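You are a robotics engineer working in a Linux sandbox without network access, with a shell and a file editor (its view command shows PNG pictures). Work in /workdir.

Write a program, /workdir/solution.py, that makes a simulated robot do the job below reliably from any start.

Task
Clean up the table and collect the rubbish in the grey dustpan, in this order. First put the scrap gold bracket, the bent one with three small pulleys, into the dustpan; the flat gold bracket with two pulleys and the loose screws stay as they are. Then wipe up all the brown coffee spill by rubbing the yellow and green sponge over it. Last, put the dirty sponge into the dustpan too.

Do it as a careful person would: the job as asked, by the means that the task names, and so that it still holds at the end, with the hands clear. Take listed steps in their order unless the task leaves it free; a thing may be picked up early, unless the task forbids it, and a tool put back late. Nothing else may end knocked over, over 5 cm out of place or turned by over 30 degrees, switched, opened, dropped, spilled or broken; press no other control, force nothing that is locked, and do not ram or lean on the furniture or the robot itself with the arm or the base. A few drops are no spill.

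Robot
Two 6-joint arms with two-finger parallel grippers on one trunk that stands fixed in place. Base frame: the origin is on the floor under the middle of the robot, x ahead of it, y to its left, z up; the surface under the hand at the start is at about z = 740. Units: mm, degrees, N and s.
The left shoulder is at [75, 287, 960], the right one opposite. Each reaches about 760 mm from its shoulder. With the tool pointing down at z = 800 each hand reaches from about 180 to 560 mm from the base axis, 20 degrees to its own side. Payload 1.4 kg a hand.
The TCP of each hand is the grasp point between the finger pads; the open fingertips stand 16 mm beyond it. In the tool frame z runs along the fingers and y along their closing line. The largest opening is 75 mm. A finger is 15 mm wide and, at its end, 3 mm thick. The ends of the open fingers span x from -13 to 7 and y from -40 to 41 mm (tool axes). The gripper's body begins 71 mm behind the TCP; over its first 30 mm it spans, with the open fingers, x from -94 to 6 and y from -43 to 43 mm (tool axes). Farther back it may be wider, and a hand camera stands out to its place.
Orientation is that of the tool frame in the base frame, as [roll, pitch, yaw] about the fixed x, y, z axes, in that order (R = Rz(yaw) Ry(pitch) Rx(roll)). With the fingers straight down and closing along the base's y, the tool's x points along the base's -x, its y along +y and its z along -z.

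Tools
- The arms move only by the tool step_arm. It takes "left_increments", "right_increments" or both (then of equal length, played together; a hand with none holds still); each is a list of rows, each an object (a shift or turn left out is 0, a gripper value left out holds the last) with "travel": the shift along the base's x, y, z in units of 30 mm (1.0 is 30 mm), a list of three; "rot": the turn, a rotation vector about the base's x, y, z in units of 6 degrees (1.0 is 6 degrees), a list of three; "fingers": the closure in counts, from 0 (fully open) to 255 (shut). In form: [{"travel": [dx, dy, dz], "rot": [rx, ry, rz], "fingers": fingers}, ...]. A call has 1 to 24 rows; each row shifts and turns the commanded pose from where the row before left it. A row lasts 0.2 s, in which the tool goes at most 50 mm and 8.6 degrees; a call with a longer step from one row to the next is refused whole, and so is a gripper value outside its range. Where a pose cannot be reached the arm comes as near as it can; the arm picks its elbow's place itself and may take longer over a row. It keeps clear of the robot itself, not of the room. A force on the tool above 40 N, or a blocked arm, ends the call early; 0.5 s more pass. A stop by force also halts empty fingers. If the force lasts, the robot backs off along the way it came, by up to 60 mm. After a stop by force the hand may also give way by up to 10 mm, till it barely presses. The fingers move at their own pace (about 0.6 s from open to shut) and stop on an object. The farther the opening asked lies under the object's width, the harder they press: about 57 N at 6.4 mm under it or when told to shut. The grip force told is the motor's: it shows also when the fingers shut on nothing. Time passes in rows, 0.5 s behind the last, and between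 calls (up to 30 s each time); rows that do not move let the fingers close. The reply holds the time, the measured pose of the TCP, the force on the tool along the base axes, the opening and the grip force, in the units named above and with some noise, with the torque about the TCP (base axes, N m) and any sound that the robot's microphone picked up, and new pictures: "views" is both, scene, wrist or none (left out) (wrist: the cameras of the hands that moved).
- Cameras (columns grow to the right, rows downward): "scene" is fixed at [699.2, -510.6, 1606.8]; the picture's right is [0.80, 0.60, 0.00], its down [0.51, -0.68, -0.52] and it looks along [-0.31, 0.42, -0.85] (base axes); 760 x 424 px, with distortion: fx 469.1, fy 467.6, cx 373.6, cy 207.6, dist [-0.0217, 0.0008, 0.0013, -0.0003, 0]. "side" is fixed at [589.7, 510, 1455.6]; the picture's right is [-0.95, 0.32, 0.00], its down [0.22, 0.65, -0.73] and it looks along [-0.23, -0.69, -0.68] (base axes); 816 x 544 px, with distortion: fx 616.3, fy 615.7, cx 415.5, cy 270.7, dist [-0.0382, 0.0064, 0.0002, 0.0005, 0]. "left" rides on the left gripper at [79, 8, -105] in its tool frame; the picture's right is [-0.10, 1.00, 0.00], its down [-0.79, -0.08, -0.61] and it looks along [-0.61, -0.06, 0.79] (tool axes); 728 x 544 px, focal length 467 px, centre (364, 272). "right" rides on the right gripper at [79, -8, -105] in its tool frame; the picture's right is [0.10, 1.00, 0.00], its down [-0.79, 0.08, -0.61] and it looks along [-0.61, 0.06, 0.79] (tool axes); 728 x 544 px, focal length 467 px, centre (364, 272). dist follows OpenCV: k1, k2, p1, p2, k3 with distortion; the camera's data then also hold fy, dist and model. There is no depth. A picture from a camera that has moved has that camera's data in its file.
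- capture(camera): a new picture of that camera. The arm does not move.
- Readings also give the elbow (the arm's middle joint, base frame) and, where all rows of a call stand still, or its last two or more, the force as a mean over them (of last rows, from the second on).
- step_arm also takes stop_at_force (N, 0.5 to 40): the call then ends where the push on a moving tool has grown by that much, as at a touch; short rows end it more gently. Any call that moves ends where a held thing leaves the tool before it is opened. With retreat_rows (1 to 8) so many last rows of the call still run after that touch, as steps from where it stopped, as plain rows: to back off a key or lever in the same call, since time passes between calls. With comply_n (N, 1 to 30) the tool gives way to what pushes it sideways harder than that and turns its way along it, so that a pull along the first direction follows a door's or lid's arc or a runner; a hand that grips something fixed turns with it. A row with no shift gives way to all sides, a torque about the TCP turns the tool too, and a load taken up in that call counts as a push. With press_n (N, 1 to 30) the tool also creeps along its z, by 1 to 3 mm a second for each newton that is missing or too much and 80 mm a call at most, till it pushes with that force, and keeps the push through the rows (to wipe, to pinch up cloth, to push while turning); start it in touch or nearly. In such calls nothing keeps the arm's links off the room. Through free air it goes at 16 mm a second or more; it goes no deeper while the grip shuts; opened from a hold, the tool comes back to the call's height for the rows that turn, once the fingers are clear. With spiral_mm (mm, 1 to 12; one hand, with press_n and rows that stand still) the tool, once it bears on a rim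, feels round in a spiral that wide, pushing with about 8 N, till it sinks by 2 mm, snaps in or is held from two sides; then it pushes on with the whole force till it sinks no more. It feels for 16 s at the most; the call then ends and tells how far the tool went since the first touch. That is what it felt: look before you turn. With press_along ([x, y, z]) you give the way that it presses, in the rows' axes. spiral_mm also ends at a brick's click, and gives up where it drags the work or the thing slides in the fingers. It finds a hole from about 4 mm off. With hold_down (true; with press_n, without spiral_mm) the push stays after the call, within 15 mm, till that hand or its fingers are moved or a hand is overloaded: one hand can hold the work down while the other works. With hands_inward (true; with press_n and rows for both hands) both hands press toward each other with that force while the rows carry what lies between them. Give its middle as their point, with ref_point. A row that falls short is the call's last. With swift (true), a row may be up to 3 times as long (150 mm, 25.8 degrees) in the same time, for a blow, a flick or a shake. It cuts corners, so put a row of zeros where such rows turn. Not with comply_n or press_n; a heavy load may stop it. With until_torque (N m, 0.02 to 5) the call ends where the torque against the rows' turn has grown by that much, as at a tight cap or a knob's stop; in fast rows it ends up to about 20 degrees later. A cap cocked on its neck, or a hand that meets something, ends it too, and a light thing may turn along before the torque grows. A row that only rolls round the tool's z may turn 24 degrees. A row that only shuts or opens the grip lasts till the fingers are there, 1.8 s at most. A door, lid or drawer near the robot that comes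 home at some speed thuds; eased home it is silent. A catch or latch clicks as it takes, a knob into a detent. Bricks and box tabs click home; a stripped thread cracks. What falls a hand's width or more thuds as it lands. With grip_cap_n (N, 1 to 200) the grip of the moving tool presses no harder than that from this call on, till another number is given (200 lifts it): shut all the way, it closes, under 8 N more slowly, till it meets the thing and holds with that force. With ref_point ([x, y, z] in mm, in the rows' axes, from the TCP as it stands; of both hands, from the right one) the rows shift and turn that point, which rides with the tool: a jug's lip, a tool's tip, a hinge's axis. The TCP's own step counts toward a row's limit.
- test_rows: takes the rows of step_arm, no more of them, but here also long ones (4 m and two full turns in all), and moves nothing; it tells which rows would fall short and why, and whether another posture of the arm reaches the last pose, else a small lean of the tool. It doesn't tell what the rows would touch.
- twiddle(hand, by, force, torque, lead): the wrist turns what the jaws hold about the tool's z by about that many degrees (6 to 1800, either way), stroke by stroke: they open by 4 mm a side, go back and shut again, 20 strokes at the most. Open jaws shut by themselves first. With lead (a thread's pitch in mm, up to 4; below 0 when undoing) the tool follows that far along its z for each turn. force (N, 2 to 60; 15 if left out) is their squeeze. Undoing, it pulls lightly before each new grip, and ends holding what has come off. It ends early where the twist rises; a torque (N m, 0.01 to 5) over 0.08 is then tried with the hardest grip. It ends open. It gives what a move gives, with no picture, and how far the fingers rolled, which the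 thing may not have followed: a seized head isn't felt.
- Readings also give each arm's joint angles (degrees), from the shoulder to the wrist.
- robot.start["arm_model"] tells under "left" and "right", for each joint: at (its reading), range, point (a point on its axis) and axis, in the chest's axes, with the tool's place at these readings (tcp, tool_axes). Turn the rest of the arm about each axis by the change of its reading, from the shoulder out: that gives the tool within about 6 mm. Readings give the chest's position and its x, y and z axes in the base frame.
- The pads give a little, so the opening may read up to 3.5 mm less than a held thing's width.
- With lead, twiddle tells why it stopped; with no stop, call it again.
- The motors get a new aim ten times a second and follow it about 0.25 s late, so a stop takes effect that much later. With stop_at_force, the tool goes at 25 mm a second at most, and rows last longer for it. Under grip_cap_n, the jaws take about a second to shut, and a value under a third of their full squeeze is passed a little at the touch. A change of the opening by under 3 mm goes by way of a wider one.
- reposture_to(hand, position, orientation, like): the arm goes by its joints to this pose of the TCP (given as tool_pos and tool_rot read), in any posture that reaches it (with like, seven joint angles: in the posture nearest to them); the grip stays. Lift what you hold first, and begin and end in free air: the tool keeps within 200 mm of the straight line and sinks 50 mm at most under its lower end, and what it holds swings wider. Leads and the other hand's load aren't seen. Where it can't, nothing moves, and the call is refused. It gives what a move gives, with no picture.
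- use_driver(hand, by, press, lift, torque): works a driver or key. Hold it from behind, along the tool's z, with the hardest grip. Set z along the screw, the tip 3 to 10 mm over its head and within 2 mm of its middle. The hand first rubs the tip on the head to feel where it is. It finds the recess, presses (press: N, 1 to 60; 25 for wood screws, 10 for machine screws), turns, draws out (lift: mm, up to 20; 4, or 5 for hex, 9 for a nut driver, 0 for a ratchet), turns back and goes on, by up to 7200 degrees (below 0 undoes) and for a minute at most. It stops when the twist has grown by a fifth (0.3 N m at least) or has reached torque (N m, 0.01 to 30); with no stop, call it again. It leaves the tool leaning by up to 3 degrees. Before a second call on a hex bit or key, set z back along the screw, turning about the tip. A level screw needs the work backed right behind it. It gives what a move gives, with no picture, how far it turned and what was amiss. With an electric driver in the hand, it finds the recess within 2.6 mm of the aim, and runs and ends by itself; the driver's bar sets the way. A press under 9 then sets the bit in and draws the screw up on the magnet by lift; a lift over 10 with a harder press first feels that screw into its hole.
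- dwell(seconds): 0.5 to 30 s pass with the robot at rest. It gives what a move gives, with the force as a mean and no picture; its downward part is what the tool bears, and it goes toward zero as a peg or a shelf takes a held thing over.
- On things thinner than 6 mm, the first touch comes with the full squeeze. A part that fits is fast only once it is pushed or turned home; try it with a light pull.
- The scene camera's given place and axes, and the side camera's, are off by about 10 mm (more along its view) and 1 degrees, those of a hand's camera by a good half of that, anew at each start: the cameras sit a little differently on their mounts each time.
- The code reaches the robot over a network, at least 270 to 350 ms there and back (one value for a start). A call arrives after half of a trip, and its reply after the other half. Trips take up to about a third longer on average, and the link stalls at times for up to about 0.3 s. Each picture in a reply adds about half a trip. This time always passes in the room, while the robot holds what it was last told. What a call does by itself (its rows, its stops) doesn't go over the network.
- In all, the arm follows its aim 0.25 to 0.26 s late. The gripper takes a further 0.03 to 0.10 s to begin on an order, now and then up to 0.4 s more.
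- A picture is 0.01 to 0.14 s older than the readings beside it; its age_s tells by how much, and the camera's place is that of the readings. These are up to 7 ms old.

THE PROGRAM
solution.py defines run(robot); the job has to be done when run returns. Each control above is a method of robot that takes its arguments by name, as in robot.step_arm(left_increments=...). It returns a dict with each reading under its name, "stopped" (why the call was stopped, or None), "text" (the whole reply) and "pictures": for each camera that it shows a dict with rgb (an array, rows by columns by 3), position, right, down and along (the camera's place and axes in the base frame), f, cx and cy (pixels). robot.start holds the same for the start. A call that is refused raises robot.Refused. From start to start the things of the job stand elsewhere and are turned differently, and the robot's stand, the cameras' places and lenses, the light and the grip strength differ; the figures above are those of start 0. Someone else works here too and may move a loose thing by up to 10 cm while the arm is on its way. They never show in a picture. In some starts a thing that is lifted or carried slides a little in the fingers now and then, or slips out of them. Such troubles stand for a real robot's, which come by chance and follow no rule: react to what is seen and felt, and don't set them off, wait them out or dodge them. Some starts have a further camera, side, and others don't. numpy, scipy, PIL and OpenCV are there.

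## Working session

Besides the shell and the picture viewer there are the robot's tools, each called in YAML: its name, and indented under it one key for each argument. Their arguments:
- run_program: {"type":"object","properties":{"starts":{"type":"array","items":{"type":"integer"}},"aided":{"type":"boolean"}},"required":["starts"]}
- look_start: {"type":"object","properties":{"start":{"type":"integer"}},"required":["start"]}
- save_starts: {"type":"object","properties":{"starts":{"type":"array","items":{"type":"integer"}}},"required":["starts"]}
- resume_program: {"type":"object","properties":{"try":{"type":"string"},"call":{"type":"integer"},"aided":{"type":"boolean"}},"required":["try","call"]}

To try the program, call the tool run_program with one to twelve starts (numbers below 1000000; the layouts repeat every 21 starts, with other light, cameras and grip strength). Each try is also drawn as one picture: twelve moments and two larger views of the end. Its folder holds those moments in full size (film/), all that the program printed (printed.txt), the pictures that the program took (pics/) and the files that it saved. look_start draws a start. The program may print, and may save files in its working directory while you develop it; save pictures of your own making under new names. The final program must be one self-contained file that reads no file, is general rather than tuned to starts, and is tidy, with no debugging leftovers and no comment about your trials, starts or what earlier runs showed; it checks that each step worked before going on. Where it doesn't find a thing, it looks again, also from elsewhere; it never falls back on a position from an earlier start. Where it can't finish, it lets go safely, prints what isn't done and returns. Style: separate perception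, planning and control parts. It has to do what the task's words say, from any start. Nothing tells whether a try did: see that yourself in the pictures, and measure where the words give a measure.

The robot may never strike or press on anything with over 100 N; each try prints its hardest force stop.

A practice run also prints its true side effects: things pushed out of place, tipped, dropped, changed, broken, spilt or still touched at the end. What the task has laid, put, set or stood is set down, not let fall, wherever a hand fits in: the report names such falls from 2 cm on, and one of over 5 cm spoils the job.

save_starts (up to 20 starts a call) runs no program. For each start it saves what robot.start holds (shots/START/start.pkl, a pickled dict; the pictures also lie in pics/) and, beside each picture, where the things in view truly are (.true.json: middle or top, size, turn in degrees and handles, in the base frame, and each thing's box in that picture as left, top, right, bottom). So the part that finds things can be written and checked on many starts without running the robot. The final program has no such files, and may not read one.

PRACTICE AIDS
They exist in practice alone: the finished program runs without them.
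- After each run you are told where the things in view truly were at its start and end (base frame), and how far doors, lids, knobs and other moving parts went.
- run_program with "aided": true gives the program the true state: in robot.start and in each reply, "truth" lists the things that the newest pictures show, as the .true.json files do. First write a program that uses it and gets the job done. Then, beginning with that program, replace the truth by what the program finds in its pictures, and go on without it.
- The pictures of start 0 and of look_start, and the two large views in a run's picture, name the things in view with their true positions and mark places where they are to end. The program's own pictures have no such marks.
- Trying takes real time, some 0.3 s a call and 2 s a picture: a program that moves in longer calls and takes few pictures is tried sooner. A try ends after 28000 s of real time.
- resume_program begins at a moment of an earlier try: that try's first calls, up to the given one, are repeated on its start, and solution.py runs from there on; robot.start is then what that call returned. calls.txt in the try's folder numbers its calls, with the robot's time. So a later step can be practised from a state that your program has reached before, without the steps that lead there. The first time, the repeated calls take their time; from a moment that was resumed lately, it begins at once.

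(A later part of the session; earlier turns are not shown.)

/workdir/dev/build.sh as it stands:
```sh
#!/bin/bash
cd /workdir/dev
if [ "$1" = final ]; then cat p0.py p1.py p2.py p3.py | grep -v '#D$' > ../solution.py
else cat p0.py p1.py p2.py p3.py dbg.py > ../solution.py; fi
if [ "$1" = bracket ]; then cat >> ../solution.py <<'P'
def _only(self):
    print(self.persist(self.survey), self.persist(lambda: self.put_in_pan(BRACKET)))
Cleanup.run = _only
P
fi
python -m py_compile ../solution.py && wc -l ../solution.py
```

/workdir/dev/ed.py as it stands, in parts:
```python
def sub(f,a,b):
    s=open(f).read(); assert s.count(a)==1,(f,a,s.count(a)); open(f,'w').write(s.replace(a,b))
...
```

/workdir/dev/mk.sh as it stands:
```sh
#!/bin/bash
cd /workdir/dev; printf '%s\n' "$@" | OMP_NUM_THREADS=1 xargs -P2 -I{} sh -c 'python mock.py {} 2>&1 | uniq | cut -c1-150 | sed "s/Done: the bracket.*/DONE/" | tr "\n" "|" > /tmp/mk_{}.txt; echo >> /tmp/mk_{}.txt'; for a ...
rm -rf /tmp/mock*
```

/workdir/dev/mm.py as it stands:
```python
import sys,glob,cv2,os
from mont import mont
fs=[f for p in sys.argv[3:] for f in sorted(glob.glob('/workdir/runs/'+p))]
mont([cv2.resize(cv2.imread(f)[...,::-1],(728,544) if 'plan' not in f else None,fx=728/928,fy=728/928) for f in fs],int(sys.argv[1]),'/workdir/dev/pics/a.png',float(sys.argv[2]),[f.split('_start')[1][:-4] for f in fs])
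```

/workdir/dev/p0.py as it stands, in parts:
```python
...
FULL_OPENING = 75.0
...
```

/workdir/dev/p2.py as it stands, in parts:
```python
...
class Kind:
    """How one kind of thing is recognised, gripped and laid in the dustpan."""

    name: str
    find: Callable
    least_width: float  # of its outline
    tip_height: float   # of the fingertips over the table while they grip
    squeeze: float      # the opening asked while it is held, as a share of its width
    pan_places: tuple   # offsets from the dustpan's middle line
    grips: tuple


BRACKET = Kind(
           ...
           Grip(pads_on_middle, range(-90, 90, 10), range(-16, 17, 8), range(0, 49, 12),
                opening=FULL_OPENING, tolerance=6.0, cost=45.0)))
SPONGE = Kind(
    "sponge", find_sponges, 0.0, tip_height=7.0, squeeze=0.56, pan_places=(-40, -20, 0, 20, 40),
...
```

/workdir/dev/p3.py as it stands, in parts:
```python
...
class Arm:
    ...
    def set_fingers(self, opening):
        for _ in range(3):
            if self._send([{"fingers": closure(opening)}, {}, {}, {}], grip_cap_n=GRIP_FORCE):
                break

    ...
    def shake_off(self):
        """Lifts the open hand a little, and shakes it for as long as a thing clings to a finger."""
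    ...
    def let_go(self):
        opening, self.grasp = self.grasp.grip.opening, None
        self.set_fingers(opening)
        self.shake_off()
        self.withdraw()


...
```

run_program:
  starts: [86,87,89,90,91,93,94,95]

```text
start 86: the program ran to its end; ended at 336 s after 195 calls; force stops 0; side effects: none; picture: runs/051_start86/film.png
truly, at the start (base frame, mm): three pulley bracket middle [571.0, -28.0, 753.0], turned -148.0 degrees; dustpan middle [421.0, -310.0, 772.0], turned -91.0 degrees; sponge middle [461.0, 239.0, 756.0]; dial cord pulley middle [569.0, -19.0, 756.0], turned to -0.0 degrees (shut 0.0, open 360.0); dial cord pulley middle [590.0, -18.0, 744.0], turned to 0.0 degrees (shut 0.0, open 360.0); dial cord pulley middle [620.0, 122.0, 749.0], turned to -0.0 degrees (shut 0.0, open 360.0); two pulley bracket middle [630.0, 110.0, 746.0], turned -90.0 degrees; dial pointer carriage middle [638.0, 79.0, 747.0], turned -86.0 degrees; 13 mm flat washer middle [623.0, 29.0, 740.0], turned -39.0 degrees; dial cord pulley middle [650.0, 101.0, 749.0], turned to -0.0 degrees (shut 0.0, open 360.0); snapped dial cord middle [647.0, -46.0, 751.0]; 12.8 mm crowned washer middle [661.0, 48.0, 740.0], turned -73.0 degrees; dial cord spring middle [664.0, -27.0, 742.0], turned -19.0 degrees; cross screwdriver middle [605.0, 360.0, 755.0], turned -82.0 degrees
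truly, at the end (base frame, mm): three pulley bracket middle [353.0, -346.0, 757.0], turned 134.0 degrees; dustpan middle [430.0, -314.0, 772.0], turned -91.0 degrees; sponge middle [437.0, -348.0, 760.0]; dial cord pulley middle [361.0, -343.0, 760.0], turned to -52.3 degrees (shut 0.0, open 360.0); dial cord pulley middle [356.0, -351.0, 751.0], turned to -0.1 degrees (shut 0.0, open 360.0); dial cord pulley middle [366.0, -363.0, 748.0], turned to 1.4 degrees (shut 0.0, open 360.0); cross screwdriver middle [605.0, 360.0, 755.0], turned -82.0 degrees; parts scale tare button middle [414.0, 645.0, 759.0], slid to -0.0 (shut 0.0, open 2.0); sorting tray middle [628.0, -335.0, 750.0], turned -90.0 degrees; dial cord pulley middle [620.0, 122.0, 749.0], turned to -0.0 degrees (shut 0.0, open 360.0)
truly, parts that move: dial cord pulley turns from 0 (shut) to 360 (open) degrees: -0 at the start, -0 to -0 on the way, -0 at the end; dial cord pulley turns from 0 (shut) to 360 (open) degrees: 0 at the start, 0 to 0 on the way, 0 at the end; dial cord pulley turns from 0 (shut) to 360 (open) degrees: -0 at the start, -0 to -0 on the way, -0 at the end; dial cord pulley turns from 0 (shut) to 360 (open) degrees: -0 at the start, -0 to -0 on the way, -0 at the end; parts scale tare button slides from 0 (shut) to 2 (open) mm: -0 at the start, -0 to -0 on the way, -0 at the end; dial cord pulley turns from 0 (shut) to 360 (open) degrees: -0 at the start, -0 to -0 on the way, -0 at the end; dial cord pulley turns from 0 (shut) to 360 (open) degrees: -50.4 at the start, -50.8 to -50.4 on the way, -50.8 at the end; dial cord pulley turns from 0 (shut) to 360 (open) degrees: -0.1 at the start, -0.1 to -0.1 on the way, -0.1 at the end
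Done: the bracket and the sponge lie in the dustpan and the coffee is wiped up.

start 87: the program ran to its end; ended at 291 s after 160 calls; force stops 0; side effects: none; picture: runs/051_start87/film.png
truly, at the start (base frame, mm): three pulley bracket middle [626.0, -179.0, 753.0], turned -153.0 degrees; dustpan middle [395.0, -282.0, 772.0], turned -90.0 degrees; sponge middle [328.0, 75.0, 756.0]; sorting tray middle [578.0, -385.0, 750.0], turned -90.0 degrees; dial cord pulley middle [625.0, -170.0, 756.0], turned to -0.0 degrees (shut 0.0, open 360.0); dial cord pulley middle [570.0, 72.0, 749.0], turned to -0.0 degrees (shut 0.0, open 360.0); snapped dial cord middle [597.0, -96.0, 751.0]; dial cord pulley middle [632.0, -178.0, 747.0], turned to -0.0 degrees (shut 0.0, open 360.0); 13 mm flat washer middle [573.0, -21.0, 740.0], turned -39.0 degrees; two pulley bracket middle [580.0, 60.0, 746.0], turned -90.0 degrees; dial pointer carriage middle [588.0, 29.0, 747.0], turned -86.0 degrees; dial cord pulley middle [599.0, 51.0, 749.0], turned to -0.0 degrees (shut 0.0, open 360.0); dial cord pulley middle [646.0, -171.0, 744.0], turned to 0.0 degrees (shut 0.0, open 360.0); dial cord spring middle [614.0, -77.0, 742.0], turned -19.0 degrees; 12.8 mm crowned washer middle [611.0, -2.0, 740.0], turned -73.0 degrees; 12.8 mm crowned washer middle [614.0, -54.0, 740.0], turned -56.0 degrees
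truly, at the end (base frame, mm): three pulley bracket middle [452.0, -323.0, 757.0], turned 125.0 degrees; dustpan middle [395.0, -282.0, 772.0], turned -90.0 degrees; sponge middle [363.0, -323.0, 760.0]; dial cord pulley middle [460.0, -321.0, 760.0], turned to -0.3 degrees (shut 0.0, open 360.0); dial cord pulley middle [454.0, -329.0, 751.0], turned to 0.3 degrees (shut 0.0, open 360.0); dial cord pulley middle [463.0, -342.0, 748.0], turned to 0.3 degrees (shut 0.0, open 360.0); parts scale tare button middle [364.0, 595.0, 759.0], slid to -0.0 (shut 0.0, open 2.0); cross screwdriver middle [555.0, 310.0, 755.0], turned -82.0 degrees; sorting tray middle [578.0, -385.0, 750.0], turned -90.0 degrees; pliers middle [622.0, 353.0, 748.0], turned 105.0 degrees; parts scale middle [450.0, 650.0, 749.0], turned -90.0 degrees; receiver power button middle [652.0, 405.0, 790.0], slid to -0.0 (shut 0.0, open 2.0); 6 mm pan head screw middle [596.0, -109.0, 742.0], turned -158.0 degrees; snapped dial cord middle [597.0, -96.0, 751.0]; 5 mm pan head screw middle [586.0, -87.0, 742.0], turned -81.0 degrees; receiver band knob middle [688.0, 296.0, 790.0], turned to 0.0 degrees (shut 0.0, open 120.0)
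truly, parts that move: dial cord pulley turns from 0 (shut) to 360 (open) degrees: -0 at the start, -0 to -0 on the way, -0 at the end; dial cord pulley turns from 0 (shut) to 360 (open) degrees: -0 at the start, -0 to -0 on the way, -0 at the end; dial cord pulley turns from 0 (shut) to 360 (open) degrees: -0 at the start, -0 to -0 on the way, -0 at the end; dial cord pulley turns from 0 (shut) to 360 (open) degrees: -0 at the start, -0 to -0 on the way, -0 at the end; dial cord pulley turns from 0 (shut) to 360 (open) degrees: 0 at the start, 0 to 0 on the way, 0 at the end; dial cord pulley turns from 0 (shut) to 360 (open) degrees: -0 at the start, -0.3 to -0 on the way, -0 at the end; parts scale tare button slides from 0 (shut) to 2 (open) mm: -0 at the start, -0 to -0 on the way, -0 at the end; receiver power button slides from 0 (shut) to 2 (open) mm: -0 at the start, -0 to -0 on the way, -0 at the end
Done: the bracket and the sponge lie in the dustpan and the coffee is wiped up.

start 89: the program ran to its end; ended at 299 s after 162 calls; force stops 0; side effects: none; picture: runs/051_start89/film.png
truly, at the start (base frame, mm): three pulley bracket middle [639.0, -215.0, 753.0], turned 104.0 degrees; dustpan middle [395.0, -282.0, 772.0], turned -90.0 degrees; sponge middle [344.0, 88.0, 756.0]; dial cord pulley middle [570.0, 72.0, 749.0], turned to -0.0 degrees (shut 0.0, open 360.0); snapped dial cord middle [597.0, -96.0, 751.0]; sorting tray middle [578.0, -385.0, 750.0], turned -90.0 degrees; two pulley bracket middle [580.0, 60.0, 746.0], turned -90.0 degrees; dial pointer carriage middle [588.0, 29.0, 747.0], turned -86.0 degrees; dial cord pulley middle [639.0, -221.0, 747.0], turned to -0.0 degrees (shut 0.0, open 360.0); dial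 cord pulley middle [648.0, -216.0, 756.0], turned to -0.0 degrees (shut 0.0, open 360.0); dial cord pulley middle [643.0, -236.0, 744.0], turned to 0.0 degrees (shut 0.0, open 360.0); dial cord pulley middle [599.0, 51.0, 749.0], turned to -0.0 degrees (shut 0.0, open 360.0); dial cord spring middle [614.0, -77.0, 742.0], turned -19.0 degrees; 12.8 mm crowned washer middle [614.0, -54.0, 740.0], turned -56.0 degrees; 12.8 mm crowned washer middle [611.0, -2.0, 740.0], turned -73.0 degrees; snapped dial cord middle [650.0, -98.0, 748.0]
truly, at the end (base frame, mm): three pulley bracket middle [326.0, -324.0, 757.0], turned -63.0 degrees; dustpan middle [401.0, -283.0, 772.0], turned -90.0 degrees; sponge middle [429.0, -323.0, 760.0]; dial cord pulley middle [317.0, -325.0, 760.0], turned to -0.6 degrees (shut 0.0, open 360.0); dial cord pulley middle [324.0, -319.0, 751.0], turned to -0.1 degrees (shut 0.0, open 360.0); dial cord pulley middle [317.0, -304.0, 748.0], turned to 0.6 degrees (shut 0.0, open 360.0); cross screwdriver middle [555.0, 310.0, 755.0], turned -82.0 degrees; parts scale tare button middle [364.0, 595.0, 759.0], slid to -0.0 (shut 0.0, open 2.0); sorting tray middle [578.0, -385.0, 750.0], turned -90.0 degrees; pliers middle [622.0, 353.0, 748.0], turned 105.0 degrees; receiver power button middle [652.0, 405.0, 790.0], slid to -0.0 (shut 0.0, open 2.0); parts scale middle [450.0, 650.0, 749.0], turned -90.0 degrees; receiver band knob middle [688.0, 296.0, 790.0], turned to 0.0 degrees (shut 0.0, open 120.0); dial cord pulley middle [570.0, 72.0, 749.0], turned to -0.0 degrees (shut 0.0, open 360.0); 6 mm pan head screw middle [596.0, -109.0, 742.0], turned -158.0 degrees; snapped dial cord middle [597.0, -96.0, 751.0]
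truly, parts that move: dial cord pulley turns from 0 (shut) to 360 (open) degrees: -0 at the start, -0 to -0 on the way, -0 at the end; dial cord pulley turns from 0 (shut) to 360 (open) degrees: -0 at the start, -0 to -0 on the way, -0 at the end; dial cord pulley turns from 0 (shut) to 360 (open) degrees: -0 at the start, -0 to -0 on the way, -0 at the end; dial cord pulley turns from 0 (shut) to 360 (open) degrees: 0 at the start, 0 to 0 on the way, 0 at the end; dial cord pulley turns from 0 (shut) to 360 (open) degrees: -0 at the start, -0 to -0 on the way, -0 at the end; dial cord pulley turns from 0 (shut) to 360 (open) degrees: -0 at the start, -0 to -0 on the way, -0 at the end; parts scale tare button slides from 0 (shut) to 2 (open) mm: -0 at the start, -0 to -0 on the way, -0 at the end; receiver power button slides from 0 (shut) to 2 (open) mm: -0 at the start, -0 to -0 on the way, -0 at the end
Done: the bracket and the sponge lie in the dustpan and the coffee is wiped up.

start 90: the program ran to its end; ended at 327 s after 196 calls; force stops 0; side effects: none; picture: runs/051_start90/film.png
truly, at the start (base frame, mm): three pulley bracket middle [610.0, -187.0, 753.0], turned 60.0 degrees; dustpan middle [395.0, -282.0, 772.0], turned -90.0 degrees; sponge middle [354.0, 248.0, 756.0]; dial cord pulley middle [598.0, -205.0, 744.0], turned to 0.0 degrees (shut 0.0, open 360.0); dial cord pulley middle [616.0, -194.0, 756.0], turned to -0.0 degrees (shut 0.0, open 360.0); 7 mm pan head screw middle [542.0, -23.0, 742.0], turned -39.0 degrees; 7 mm pan head screw middle [549.0, 3.0, 742.0], turned 179.0 degrees; 8 mm pan head screw middle [556.0, 3.0, 746.0], turned 52.0 degrees; 12.2 mm crowned washer middle [557.0, 2.0, 743.0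], turned -19.0 degrees; dial cord pulley middle [570.0, 72.0, 749.0], turned to -0.0 degrees (shut 0.0, open 360.0); snapped dial cord middle [597.0, -96.0, 751.0]; sorting tray middle [578.0, -385.0, 750.0], turned -90.0 degrees; two pulley bracket middle [580.0, 60.0, 746.0], turned -90.0 degrees; 13 mm flat washer middle [573.0, -21.0, 740.0], turned -39.0 degrees; dial pointer carriage middle [588.0, 29.0, 747.0], turned -86.0 degrees; dial cord pulley middle [599.0, 51.0, 749.0], turned to -0.0 degrees (shut 0.0, open 360.0)
truly, at the end (base frame, mm): three pulley bracket middle [329.0, -313.0, 757.0], turned 47.0 degrees; dustpan middle [395.0, -282.0, 772.0], turned -90.0 degrees; sponge middle [435.0, -319.0, 760.0]; dial cord pulley middle [333.0, -321.0, 760.0], turned to 46.2 degrees (shut 0.0, open 360.0); dial cord pulley middle [324.0, -317.0, 751.0], turned to -0.1 degrees (shut 0.0, open 360.0); dial cord pulley middle [313.0, -328.0, 748.0], turned to 0.1 degrees (shut 0.0, open 360.0); cross screwdriver middle [555.0, 310.0, 755.0], turned -82.0 degrees; parts scale tare button middle [364.0, 595.0, 759.0], slid to -0.0 (shut 0.0, open 2.0); sorting tray middle [578.0, -385.0, 750.0], turned -90.0 degrees; pliers middle [622.0, 353.0, 748.0], turned 105.0 degrees; parts scale middle [450.0, 650.0, 749.0], turned -90.0 degrees; receiver band knob middle [688.0, 296.0, 790.0], turned to 0.0 degrees (shut 0.0, open 120.0); dial cord pulley middle [570.0, 72.0, 749.0], turned to -0.0 degrees (shut 0.0, open 360.0); snapped dial cord middle [597.0, -96.0, 751.0]
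truly, parts that move: dial cord pulley turns from 0 (shut) to 360 (open) degrees: 0 at the start, 0 to 0 on the way, 0 at the end; dial cord pulley turns from 0 (shut) to 360 (open) degrees: -0 at the start, -0 to -0 on the way, -0 at the end; dial cord pulley turns from 0 (shut) to 360 (open) degrees: -0 at the start, -0 to -0 on the way, -0 at the end; dial cord pulley turns from 0 (shut) to 360 (open) degrees: -0 at the start, -0 to -0 on the way, -0 at the end; dial cord pulley turns from 0 (shut) to 360 (open) degrees: -0 at the start, -0 to 46.2 on the way, -0 at the end; parts scale tare button slides from 0 (shut) to 2 (open) mm: -0 at the start, -0 to -0 on the way, -0 at the end; receiver band knob turns from 0 (shut) to 120 (open) degrees: 0 at the start, 0 to 0 on the way, 0 at the end; dial cord pulley turns from 0 (shut) to 360 (open) degrees: -0 at the start, -0 to -0 on the way, -0 at the end
Done: the bracket and the sponge lie in the dustpan and the coffee is wiped up.

start 91: the program ran to its end; ended at 355 s after 203 calls; force stops 0; side effects: none; picture: runs/051_start91/film.png
truly, at the start (base frame, mm): three pulley bracket middle [573.0, -140.0, 753.0], turned 130.0 degrees; dustpan middle [395.0, -232.0, 772.0], turned -90.0 degrees; sponge middle [343.0, 256.0, 756.0]; dial cord pulley middle [570.0, 122.0, 749.0], turned to -0.0 degrees (shut 0.0, open 360.0); 13 mm flat washer middle [573.0, 29.0, 740.0], turned -39.0 degrees; two pulley bracket middle [580.0, 110.0, 746.0], turned -90.0 degrees; dial cord pulley middle [581.0, -137.0, 756.0], turned to -0.0 degrees (shut 0.0, open 360.0); dial cord pulley middle [576.0, -145.0, 747.0], turned to -0.0 degrees (shut 0.0, open 360.0); dial pointer carriage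 middle [588.0, 79.0, 747.0], turned -86.0 degrees; dial cord pulley middle [600.0, 101.0, 749.0], turned to -0.0 degrees (shut 0.0, open 360.0); dial cord pulley middle [586.0, -158.0, 744.0], turned to 0.0 degrees (shut 0.0, open 360.0); snapped dial cord middle [597.0, -46.0, 751.0]; 12.8 mm crowned washer middle [611.0, 48.0, 740.0], turned -73.0 degrees; sorting tray middle [578.0, -335.0, 750.0], turned -90.0 degrees; 12.8 mm crowned washer middle [614.0, -4.0, 740.0], turned -56.0 degrees; dial cord spring middle [614.0, -27.0, 742.0], turned -19.0 degrees
truly, at the end (base frame, mm): three pulley bracket middle [435.0, -274.0, 757.0], turned -60.0 degrees; dustpan middle [396.0, -232.0, 772.0], turned -90.0 degrees; sponge middle [357.0, -268.0, 760.0]; dial cord pulley middle [427.0, -275.0, 760.0], turned to -0.3 degrees (shut 0.0, open 360.0); dial cord pulley middle [434.0, -268.0, 751.0], turned to 0.1 degrees (shut 0.0, open 360.0); dial cord pulley middle [426.0, -254.0, 748.0], turned to 0.3 degrees (shut 0.0, open 360.0); cross screwdriver middle [555.0, 360.0, 755.0], turned -82.0 degrees; sorting tray middle [578.0, -335.0, 750.0], turned -90.0 degrees; parts scale tare button middle [364.0, 645.0, 759.0], slid to -0.0 (shut 0.0, open 2.0); pliers middle [622.0, 403.0, 748.0], turned 105.0 degrees; dial cord pulley middle [570.0, 122.0, 749.0], turned to -0.0 degrees (shut 0.0, open 360.0); two pulley bracket middle [580.0, 110.0, 746.0], turned -90.0 degrees; receiver band knob middle [688.0, 346.0, 790.0], turned to 0.0 degrees (shut 0.0, open 120.0); dial cord pulley middle [600.0, 101.0, 749.0], turned to -0.0 degrees (shut 0.0, open 360.0); 8 mm pan head screw middle [556.0, 53.0, 746.0], turned 52.0 degrees
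truly, parts that move: dial cord pulley turns from 0 (shut) to 360 (open) degrees: -0 at the start, -0 to -0 on the way, -0 at the end; dial cord pulley turns from 0 (shut) to 360 (open) degrees: -0 at the start, -0 to -0 on the way, -0 at the end; dial cord pulley turns from 0 (shut) to 360 (open) degrees: -0 at the start, -0 to -0 on the way, -0 at the end; dial cord pulley turns from 0 (shut) to 360 (open) degrees: -0 at the start, -0 to -0 on the way, -0 at the end; dial cord pulley turns from 0 (shut) to 360 (open) degrees: 0 at the start, 0 to 0 on the way, 0 at the end; dial cord pulley turns from 0 (shut) to 360 (open) degrees: -0 at the start, -0 to -0 on the way, -0 at the end; parts scale tare button slides from 0 (shut) to 2 (open) mm: -0 at the start, -0 to -0 on the way, -0 at the end; receiver band knob turns from 0 (shut) to 120 (open) degrees: 0 at the start, 0 to 0 on the way, 0 at the end
Done: the bracket and the sponge lie in the dustpan and the coffee is wiped up.

start 93: the program ran to its end; ended at 347 s after 201 calls; force stops 0; side effects: none; picture: runs/051_start93/film.png
truly, at the start (base frame, mm): three pulley bracket middle [590.0, -138.0, 753.0], turned -112.0 degrees; dustpan middle [434.0, -361.0, 772.0], turned 89.0 degrees; sponge middle [504.0, 225.0, 756.0]; dial cord pulley middle [583.0, -132.0, 756.0], turned to -0.0 degrees (shut 0.0, open 360.0); dial cord pulley middle [600.0, -119.0, 744.0], turned to 0.0 degrees (shut 0.0, open 360.0); snapped dial cord middle [647.0, -96.0, 751.0]; dial cord pulley middle [620.0, 72.0, 749.0], turned to -0.0 degrees (shut 0.0, open 360.0); 13 mm flat washer middle [623.0, -21.0, 740.0], turned -39.0 degrees; two pulley bracket middle [630.0, 60.0, 746.0],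 turned -90.0 degrees
truly, at the end (base frame, mm): three pulley bracket middle [381.0, -312.0, 757.0], turned -98.0 degrees; dustpan middle [434.0, -361.0, 772.0], turned 89.0 degrees; sponge middle [482.0, -312.0, 760.0]; dial cord pulley middle [374.0, -308.0, 760.0], turned to -2.1 degrees (shut 0.0, open 360.0); dial cord pulley middle [384.0, -307.0, 751.0], turned to -0.1 degrees (shut 0.0, open 360.0); dial cord pulley middle [386.0, -291.0, 748.0], turned to -0.0 degrees (shut 0.0, open 360.0); parts scale tare button middle [414.0, 595.0, 759.0], slid to -0.0 (shut 0.0, open 2.0); cross screwdriver middle [605.0, 310.0, 755.0], turned -82.0 degrees; sorting tray middle [628.0, -385.0, 750.0], turned -90.0 degrees; parts scale middle [500.0, 650.0, 749.0], turned -90.0 degrees
truly, parts that move: dial cord pulley turns from 0 (shut) to 360 (open) degrees: -0 at the start, -0 to -0 on the way, -0 at the end; dial cord pulley turns from 0 (shut) to 360 (open) degrees: 0 at the start, 0 to 0 on the way, 0 at the end; dial cord pulley turns from 0 (shut) to 360 (open) degrees: -0 at the start, -0 to -0 on the way, -0 at the end; dial cord pulley turns from 0 (shut) to 360 (open) degrees: -0 at the start, -0 to -0 on the way, -0 at the end; parts scale tare button slides from 0 (shut) to 2 (open) mm: -0 at the start, -0 to -0 on the way, -0 at the end; dial cord pulley turns from 0 (shut) to 360 (open) degrees: -0 at the start, -0 to -0 on the way, -0 at the end; dial cord pulley turns from 0 (shut) to 360 (open) degrees: -0 at the start, -2.1 to -0 on the way, -2.1 at the end; dial cord pulley turns from 0 (shut) to 360 (open) degrees: -8 at the start, -8 to -3.9 on the way, -3.9 at the end
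Done: the bracket and the sponge lie in the dustpan and the coffee is wiped up.

start 94: the program ran to its end; ended at 336 s after 200 calls; force stops 0; side effects: none; picture: runs/051_start94/film.png
truly, at the start (base frame, mm): three pulley bracket middle [643.0, -216.0, 753.0], turned 153.0 degrees; dustpan middle [426.0, -273.0, 772.0], turned 91.0 degrees; sponge middle [466.0, 157.0, 756.0]; dial cord pulley middle [620.0, 72.0, 749.0], turned to -0.0 degrees (shut 0.0, open 360.0); dial cord pulley middle [649.0, -210.0, 756.0], turned to -0.0 degrees (shut 0.0, open 360.0); two pulley bracket middle [630.0, 60.0, 746.0], turned -90.0 degrees; dial pointer carriage middle [638.0, 29.0, 747.0], turned -86.0 degrees; sorting tray middle [628.0, -385.0, 750.0], turned -90.0 degrees
truly, at the end (base frame, mm): three pulley bracket middle [479.0, -229.0, 757.0], turned 115.0 degrees; dustpan middle [426.0, -273.0, 772.0], turned 91.0 degrees; sponge middle [390.0, -230.0, 760.0]; dial cord pulley middle [487.0, -228.0, 760.0], turned to 18.2 degrees (shut 0.0, open 360.0); dial cord pulley middle [486.0, -249.0, 748.0], turned to -0.6 degrees (shut 0.0, open 360.0); parts scale tare button middle [414.0, 595.0, 759.0], slid to -0.0 (shut 0.0, open 2.0); cross screwdriver middle [605.0, 310.0, 755.0], turned -82.0 degrees; sorting tray middle [628.0, -385.0, 750.0], turned -90.0 degrees; parts scale middle [500.0, 650.0, 749.0], turned -90.0 degrees
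truly, parts that move: dial cord pulley turns from 0 (shut) to 360 (open) degrees: -0 at the start, -0 to -0 on the way, -0 at the end; dial cord pulley turns from 0 (shut) to 360 (open) degrees: -0 at the start, -0 to -0 on the way, -0 at the end; dial cord pulley turns from 0 (shut) to 360 (open) degrees: -0 at the start, -0 to -0 on the way, -0 at the end; dial cord pulley turns from 0 (shut) to 360 (open) degrees: -0 at the start, -0 to 18.2 on the way, 18.2 at the end; parts scale tare button slides from 0 (shut) to 2 (open) mm: -0 at the start, -0 to -0 on the way, -0 at the end; dial cord pulley turns from 0 (shut) to 360 (open) degrees: -0 at the start, -0 to -0 on the way, -0 at the end; dial cord pulley turns from 0 (shut) to 360 (open) degrees: 0 at the start, 0 to 0 on the way, 0 at the end; dial cord pulley turns from 0 (shut) to 360 (open) degrees: 19.5 at the start, 17.9 to 19.5 on the way, 17.9 at the end
Done: the bracket and the sponge lie in the dustpan and the coffee is wiped up.

start 95: the program ran to its end; ended at 352 s after 212 calls; force stops 0; side effects: none; picture: runs/051_start95/film.png
truly, at the start (base frame, mm): three pulley bracket middle [538.0, -91.0, 753.0], turned -156.0 degrees; dustpan middle [373.0, -377.0, 772.0], turned 83.0 degrees; sponge middle [406.0, 307.0, 756.0]; dial cord pulley middle [570.0, 122.0, 749.0], turned to -0.0 degrees (shut 0.0, open 360.0); dial cord pulley middle [537.0, -82.0, 756.0], turned to -0.0 degrees (shut 0.0, open 360.0); 13 mm flat washer middle [573.0, 29.0, 740.0], turned -39.0 degrees; two pulley bracket middle [580.0, 110.0, 746.0], turned -90.0 degrees; dial cord pulley middle [544.0, -90.0, 747.0], turned to -0.0 degrees (shut 0.0, open 360.0); dial pointer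 carriage middle [588.0, 79.0, 747.0], turned -86.0 degrees; dial cord pulley middle [600.0, 101.0, 749.0], turned to -0.0 degrees (shut 0.0, open 360.0); dial cord pulley middle [558.0, -84.0, 744.0], turned to 0.0 degrees (shut 0.0, open 360.0); snapped dial cord middle [597.0, -46.0, 751.0]; 12.8 mm crowned washer middle [611.0, 48.0, 740.0], turned -73.0 degrees; 12.8 mm crowned washer middle [614.0, -4.0, 740.0], turned -56.0 degrees; dial cord spring middle [614.0, -27.0, 742.0], turned -19.0 degrees
truly, at the end (base frame, mm): three pulley bracket middle [323.0, -331.0, 757.0], turned 180.0 degrees; dustpan middle [373.0, -377.0, 772.0], turned 83.0 degrees; sponge middle [422.0, -335.0, 760.0]; dial cord pulley middle [326.0, -323.0, 760.0], turned to 25.1 degrees (shut 0.0, open 360.0); dial cord pulley middle [329.0, -332.0, 751.0], turned to -0.1 degrees (shut 0.0, open 360.0); dial cord pulley middle [345.0, -333.0, 748.0], turned to 0.1 degrees (shut 0.0, open 360.0); cross screwdriver middle [555.0, 360.0, 755.0], turned -82.0 degrees; sorting tray middle [578.0, -335.0, 750.0], turned -90.0 degrees; parts scale tare button middle [364.0, 645.0, 759.0], slid to -0.0 (shut 0.0, open 2.0); pliers middle [622.0, 403.0, 748.0], turned 105.0 degrees; dial cord pulley middle [570.0, 122.0, 749.0], turned to -0.0 degrees (shut 0.0, open 360.0); two pulley bracket middle [580.0, 110.0, 746.0], turned -90.0 degrees; receiver band knob middle [688.0, 346.0, 790.0], turned to 0.0 degrees (shut 0.0, open 120.0)
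truly, parts that move: dial cord pulley turns from 0 (shut) to 360 (open) degrees: -0 at the start, -0 to -0 on the way, -0 at the end; dial cord pulley turns from 0 (shut) to 360 (open) degrees: -0 at the start, -0 to -0 on the way, -0 at the end; dial cord pulley turns from 0 (shut) to 360 (open) degrees: -0 at the start, -0 to -0 on the way, -0 at the end; dial cord pulley turns from 0 (shut) to 360 (open) degrees: -0 at the start, -0 to -0 on the way, -0 at the end; dial cord pulley turns from 0 (shut) to 360 (open) degrees: 0 at the start, 0 to 0 on the way, 0 at the end; dial cord pulley turns from 0 (shut) to 360 (open) degrees: -0 at the start, -0 to -0 on the way, -0 at the end; parts scale tare button slides from 0 (shut) to 2 (open) mm: -0 at the start, -0 to -0 on the way, -0 at the end; receiver band knob turns from 0 (shut) to 120 (open) degrees: 0 at the start, 0 to 0 on the way, 0 at the end
Done: the bracket and the sponge lie in the dustpan and the coffee is wiped up.
```

```bash
cd /workdir/dev; mkdir -p bak/v051; cp p?.py dbg.py bak/v051/; for r in /workdir/runs/051*; do echo $(basename $r) $(grep 'rides' $r/trace.txt | cut -d' ' -f3- | tr '\n' '|') $(grep -m1 'bracket held' $r/trace.txt | cut -c16-36) $(grep 'stains' $r/trace.txt | tr '\n' ' '); done; python mm.py 4 0.55 '051*/d*final.jpg'
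```

```text
051_start86 2445 -0.11|17565 0.57|11563 0.13| held 0.36 w 26.8 Non # stains 0 1.0 # final stains 0 1.0
051_start87 4031 0.16|10653 0.07| held 0.14 w 11.2 Non # stains 0 1.0 # final stains 0 1.0
051_start89 13750 0.09|21454 -0.01| held 0.25 w 10.3 Non # stains 0 1.0 # final stains 0 1.0
051_start90 6630 -0.01|23381 0.17|12086 -0.04| held 0.32 w 26.8 Non # stains 0 1.0 # final stains 0 1.0
051_start91 10294 -0.05|8672 -0.23|16198 0.07| held 0.27 w 10.6 Non # stains 0 1.0 # final stains 0 1.0
051_start93 4915 0.08|21079 -0.15|9465 -0.03| held 0.30 w 27.1 Non # stains 0 1.0 # final stains 0 1.0
051_start94 6609 0.02|20986 -0.05|10153 -0.12| held 0.31 w 26.4 Non # stains 0 1.0 # final stains 0 1.0
051_start95 7884 -0.09|13429 0.25|12130 0.1| held 0.27 w 26.3 Non # stains 0 1.0 # final stains 0 1.0
```

View /workdir/dev/pics/a.png

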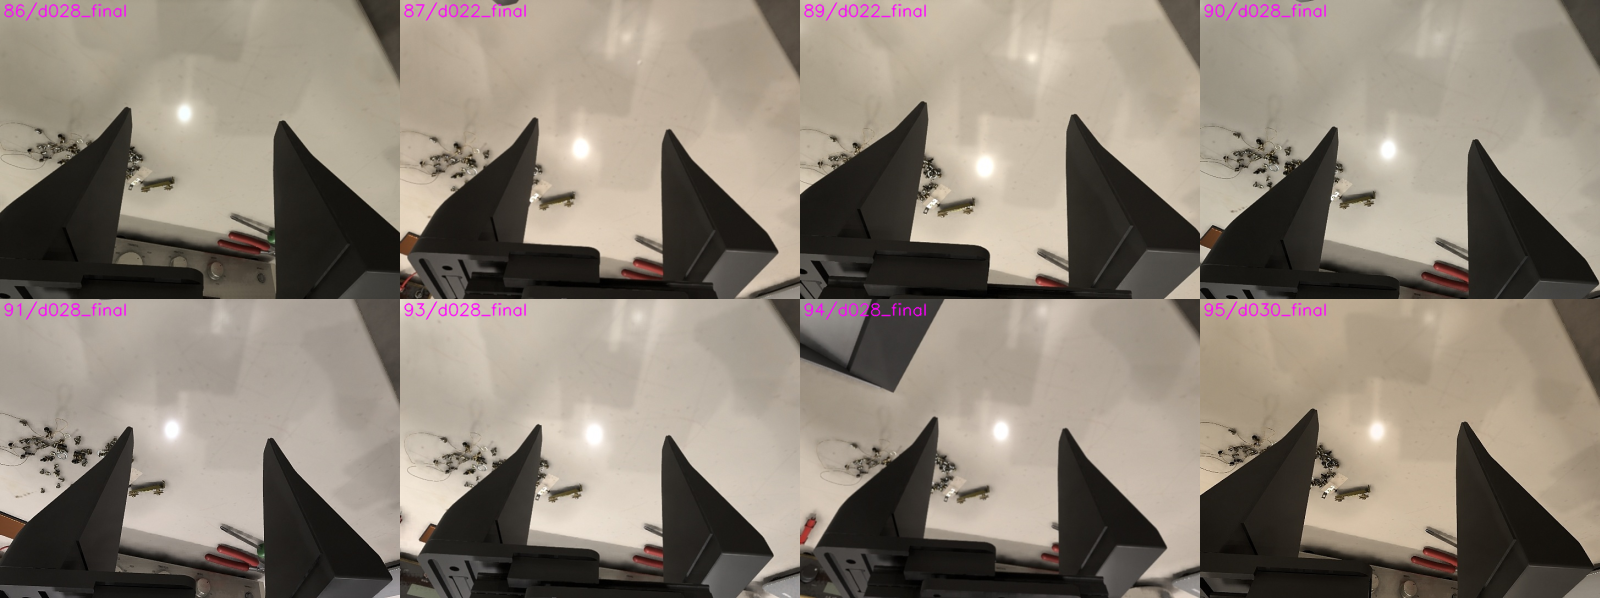

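View /workdir/runs/051_start86/film.png

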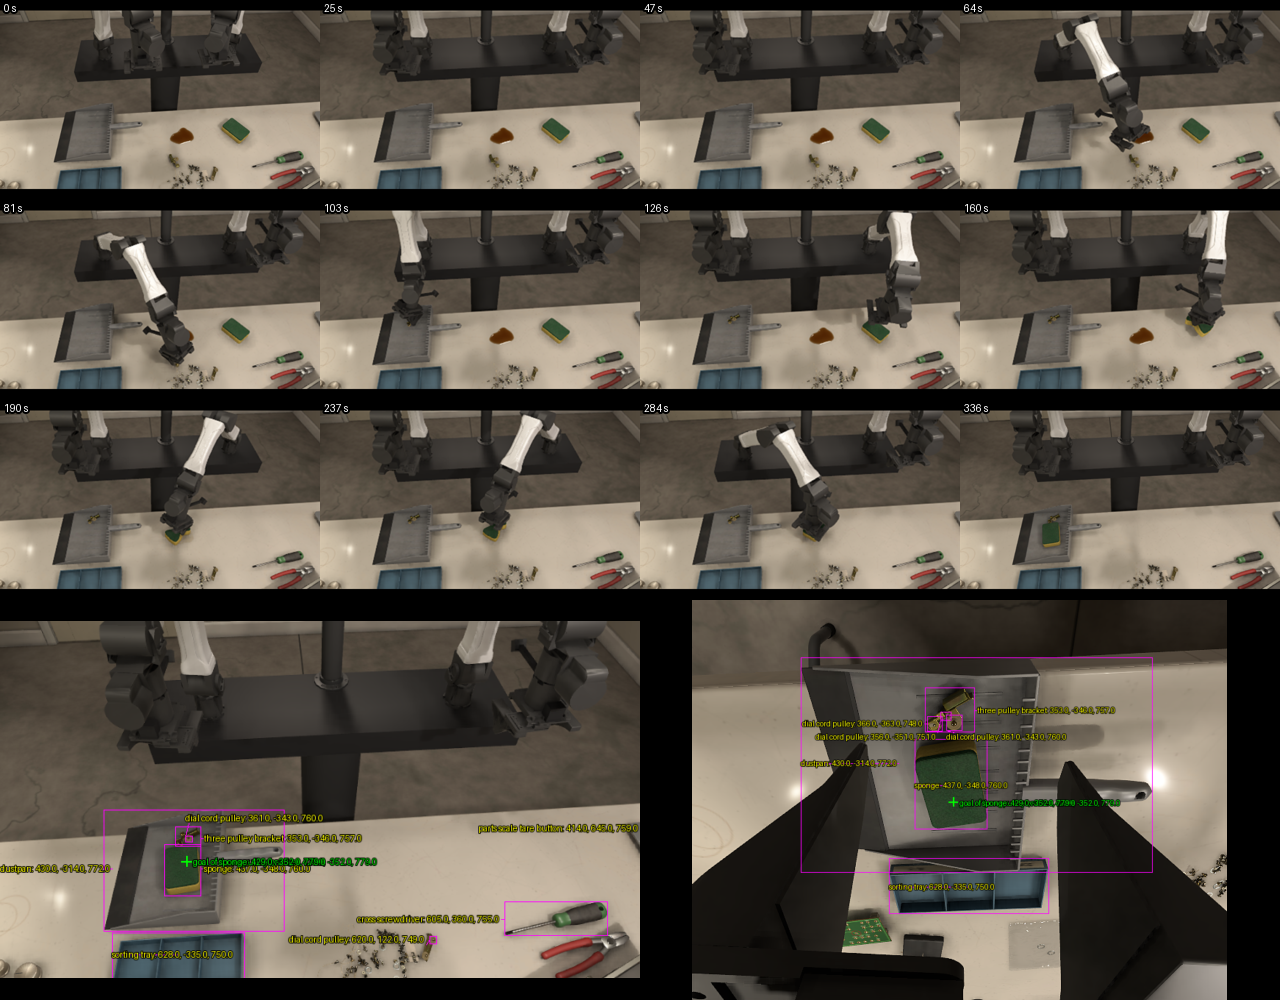

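```bash
cd /workdir/dev; python - <<'P'
from ed import *
sub('p2.py','''    pan_places: tuple   # offsets from the dustpan's middle line
    grips: tuple
''','''    pan_places: tuple   # offsets from the dustpan's middle line
    grips: tuple
    may_cling: bool = False
''')
sub('p2.py','''                opening=FULL_OPENING, tolerance=6.0, cost=45.0)))
''','''                opening=FULL_OPENING, tolerance=6.0, cost=45.0)),
    may_cling=True)
''')
sub('p3.py','''        opening, self.grasp = self.grasp.grip.opening, None
        self.set_fingers(opening)
        self.shake_off()
''','''        grasp, self.grasp = self.grasp, None
        self.set_fingers(grasp.grip.opening)
        if grasp.kind.may_cling:
            self.shake_off()
''')
P
./build.sh; ./mk.sh 1 2:slipB; grep -h TROUBLE ../runs/0[2-5]*/printed.txt | cut -c1-110 | sed 's/[0-9]\+/N/g' | sort | uniq -c | sort -rn | head -20; grep -l 'left the tool\|not in the hand' ../runs/0[2-5]*/printed.txt | tr '\n' ' '
```

```text
1866 ../solution.py
== 1|DONE|  calls 198 dirt 0 {'B': ([ 42., -72.]), 'S': ([44., 19.])} fall {'B': 5, 'S': 5} panhits 0 unused set() 28s|
== 2:slipB|TROUBLE the right arm was stopped: the held thing left the tool|TROUBLE the bracket is not in the hand|  shake|DONE|  calls 311 dirt 0 {'B': ([ 44., -62.]), 'S': ([47., 41.])} fall {'B': 5, 'S': 5} panhits 0 unused set() 46s|
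      9 TROUBLE some coffee is left on the table
      8 TROUBLE the bracket is no longer where it was seen
      6 TROUBLE the left hand's camera did not see all of the spill
      6 TROUBLE no way was found to hold the sponge
      5 TROUBLE the bracket was not found
      2 TROUBLE the right arm did not get where it was sent
      1 TROUBLE the right arm was stopped: stopped in row N (right hand): the held thing left the tool; the commanded 
      1 TROUBLE the fingers missed the sponge
      1 TROUBLE the fingers missed the bracket
      1 TROUBLE the bracket is not seen in the dustpan
../runs/029_start73/printed.txt 
```

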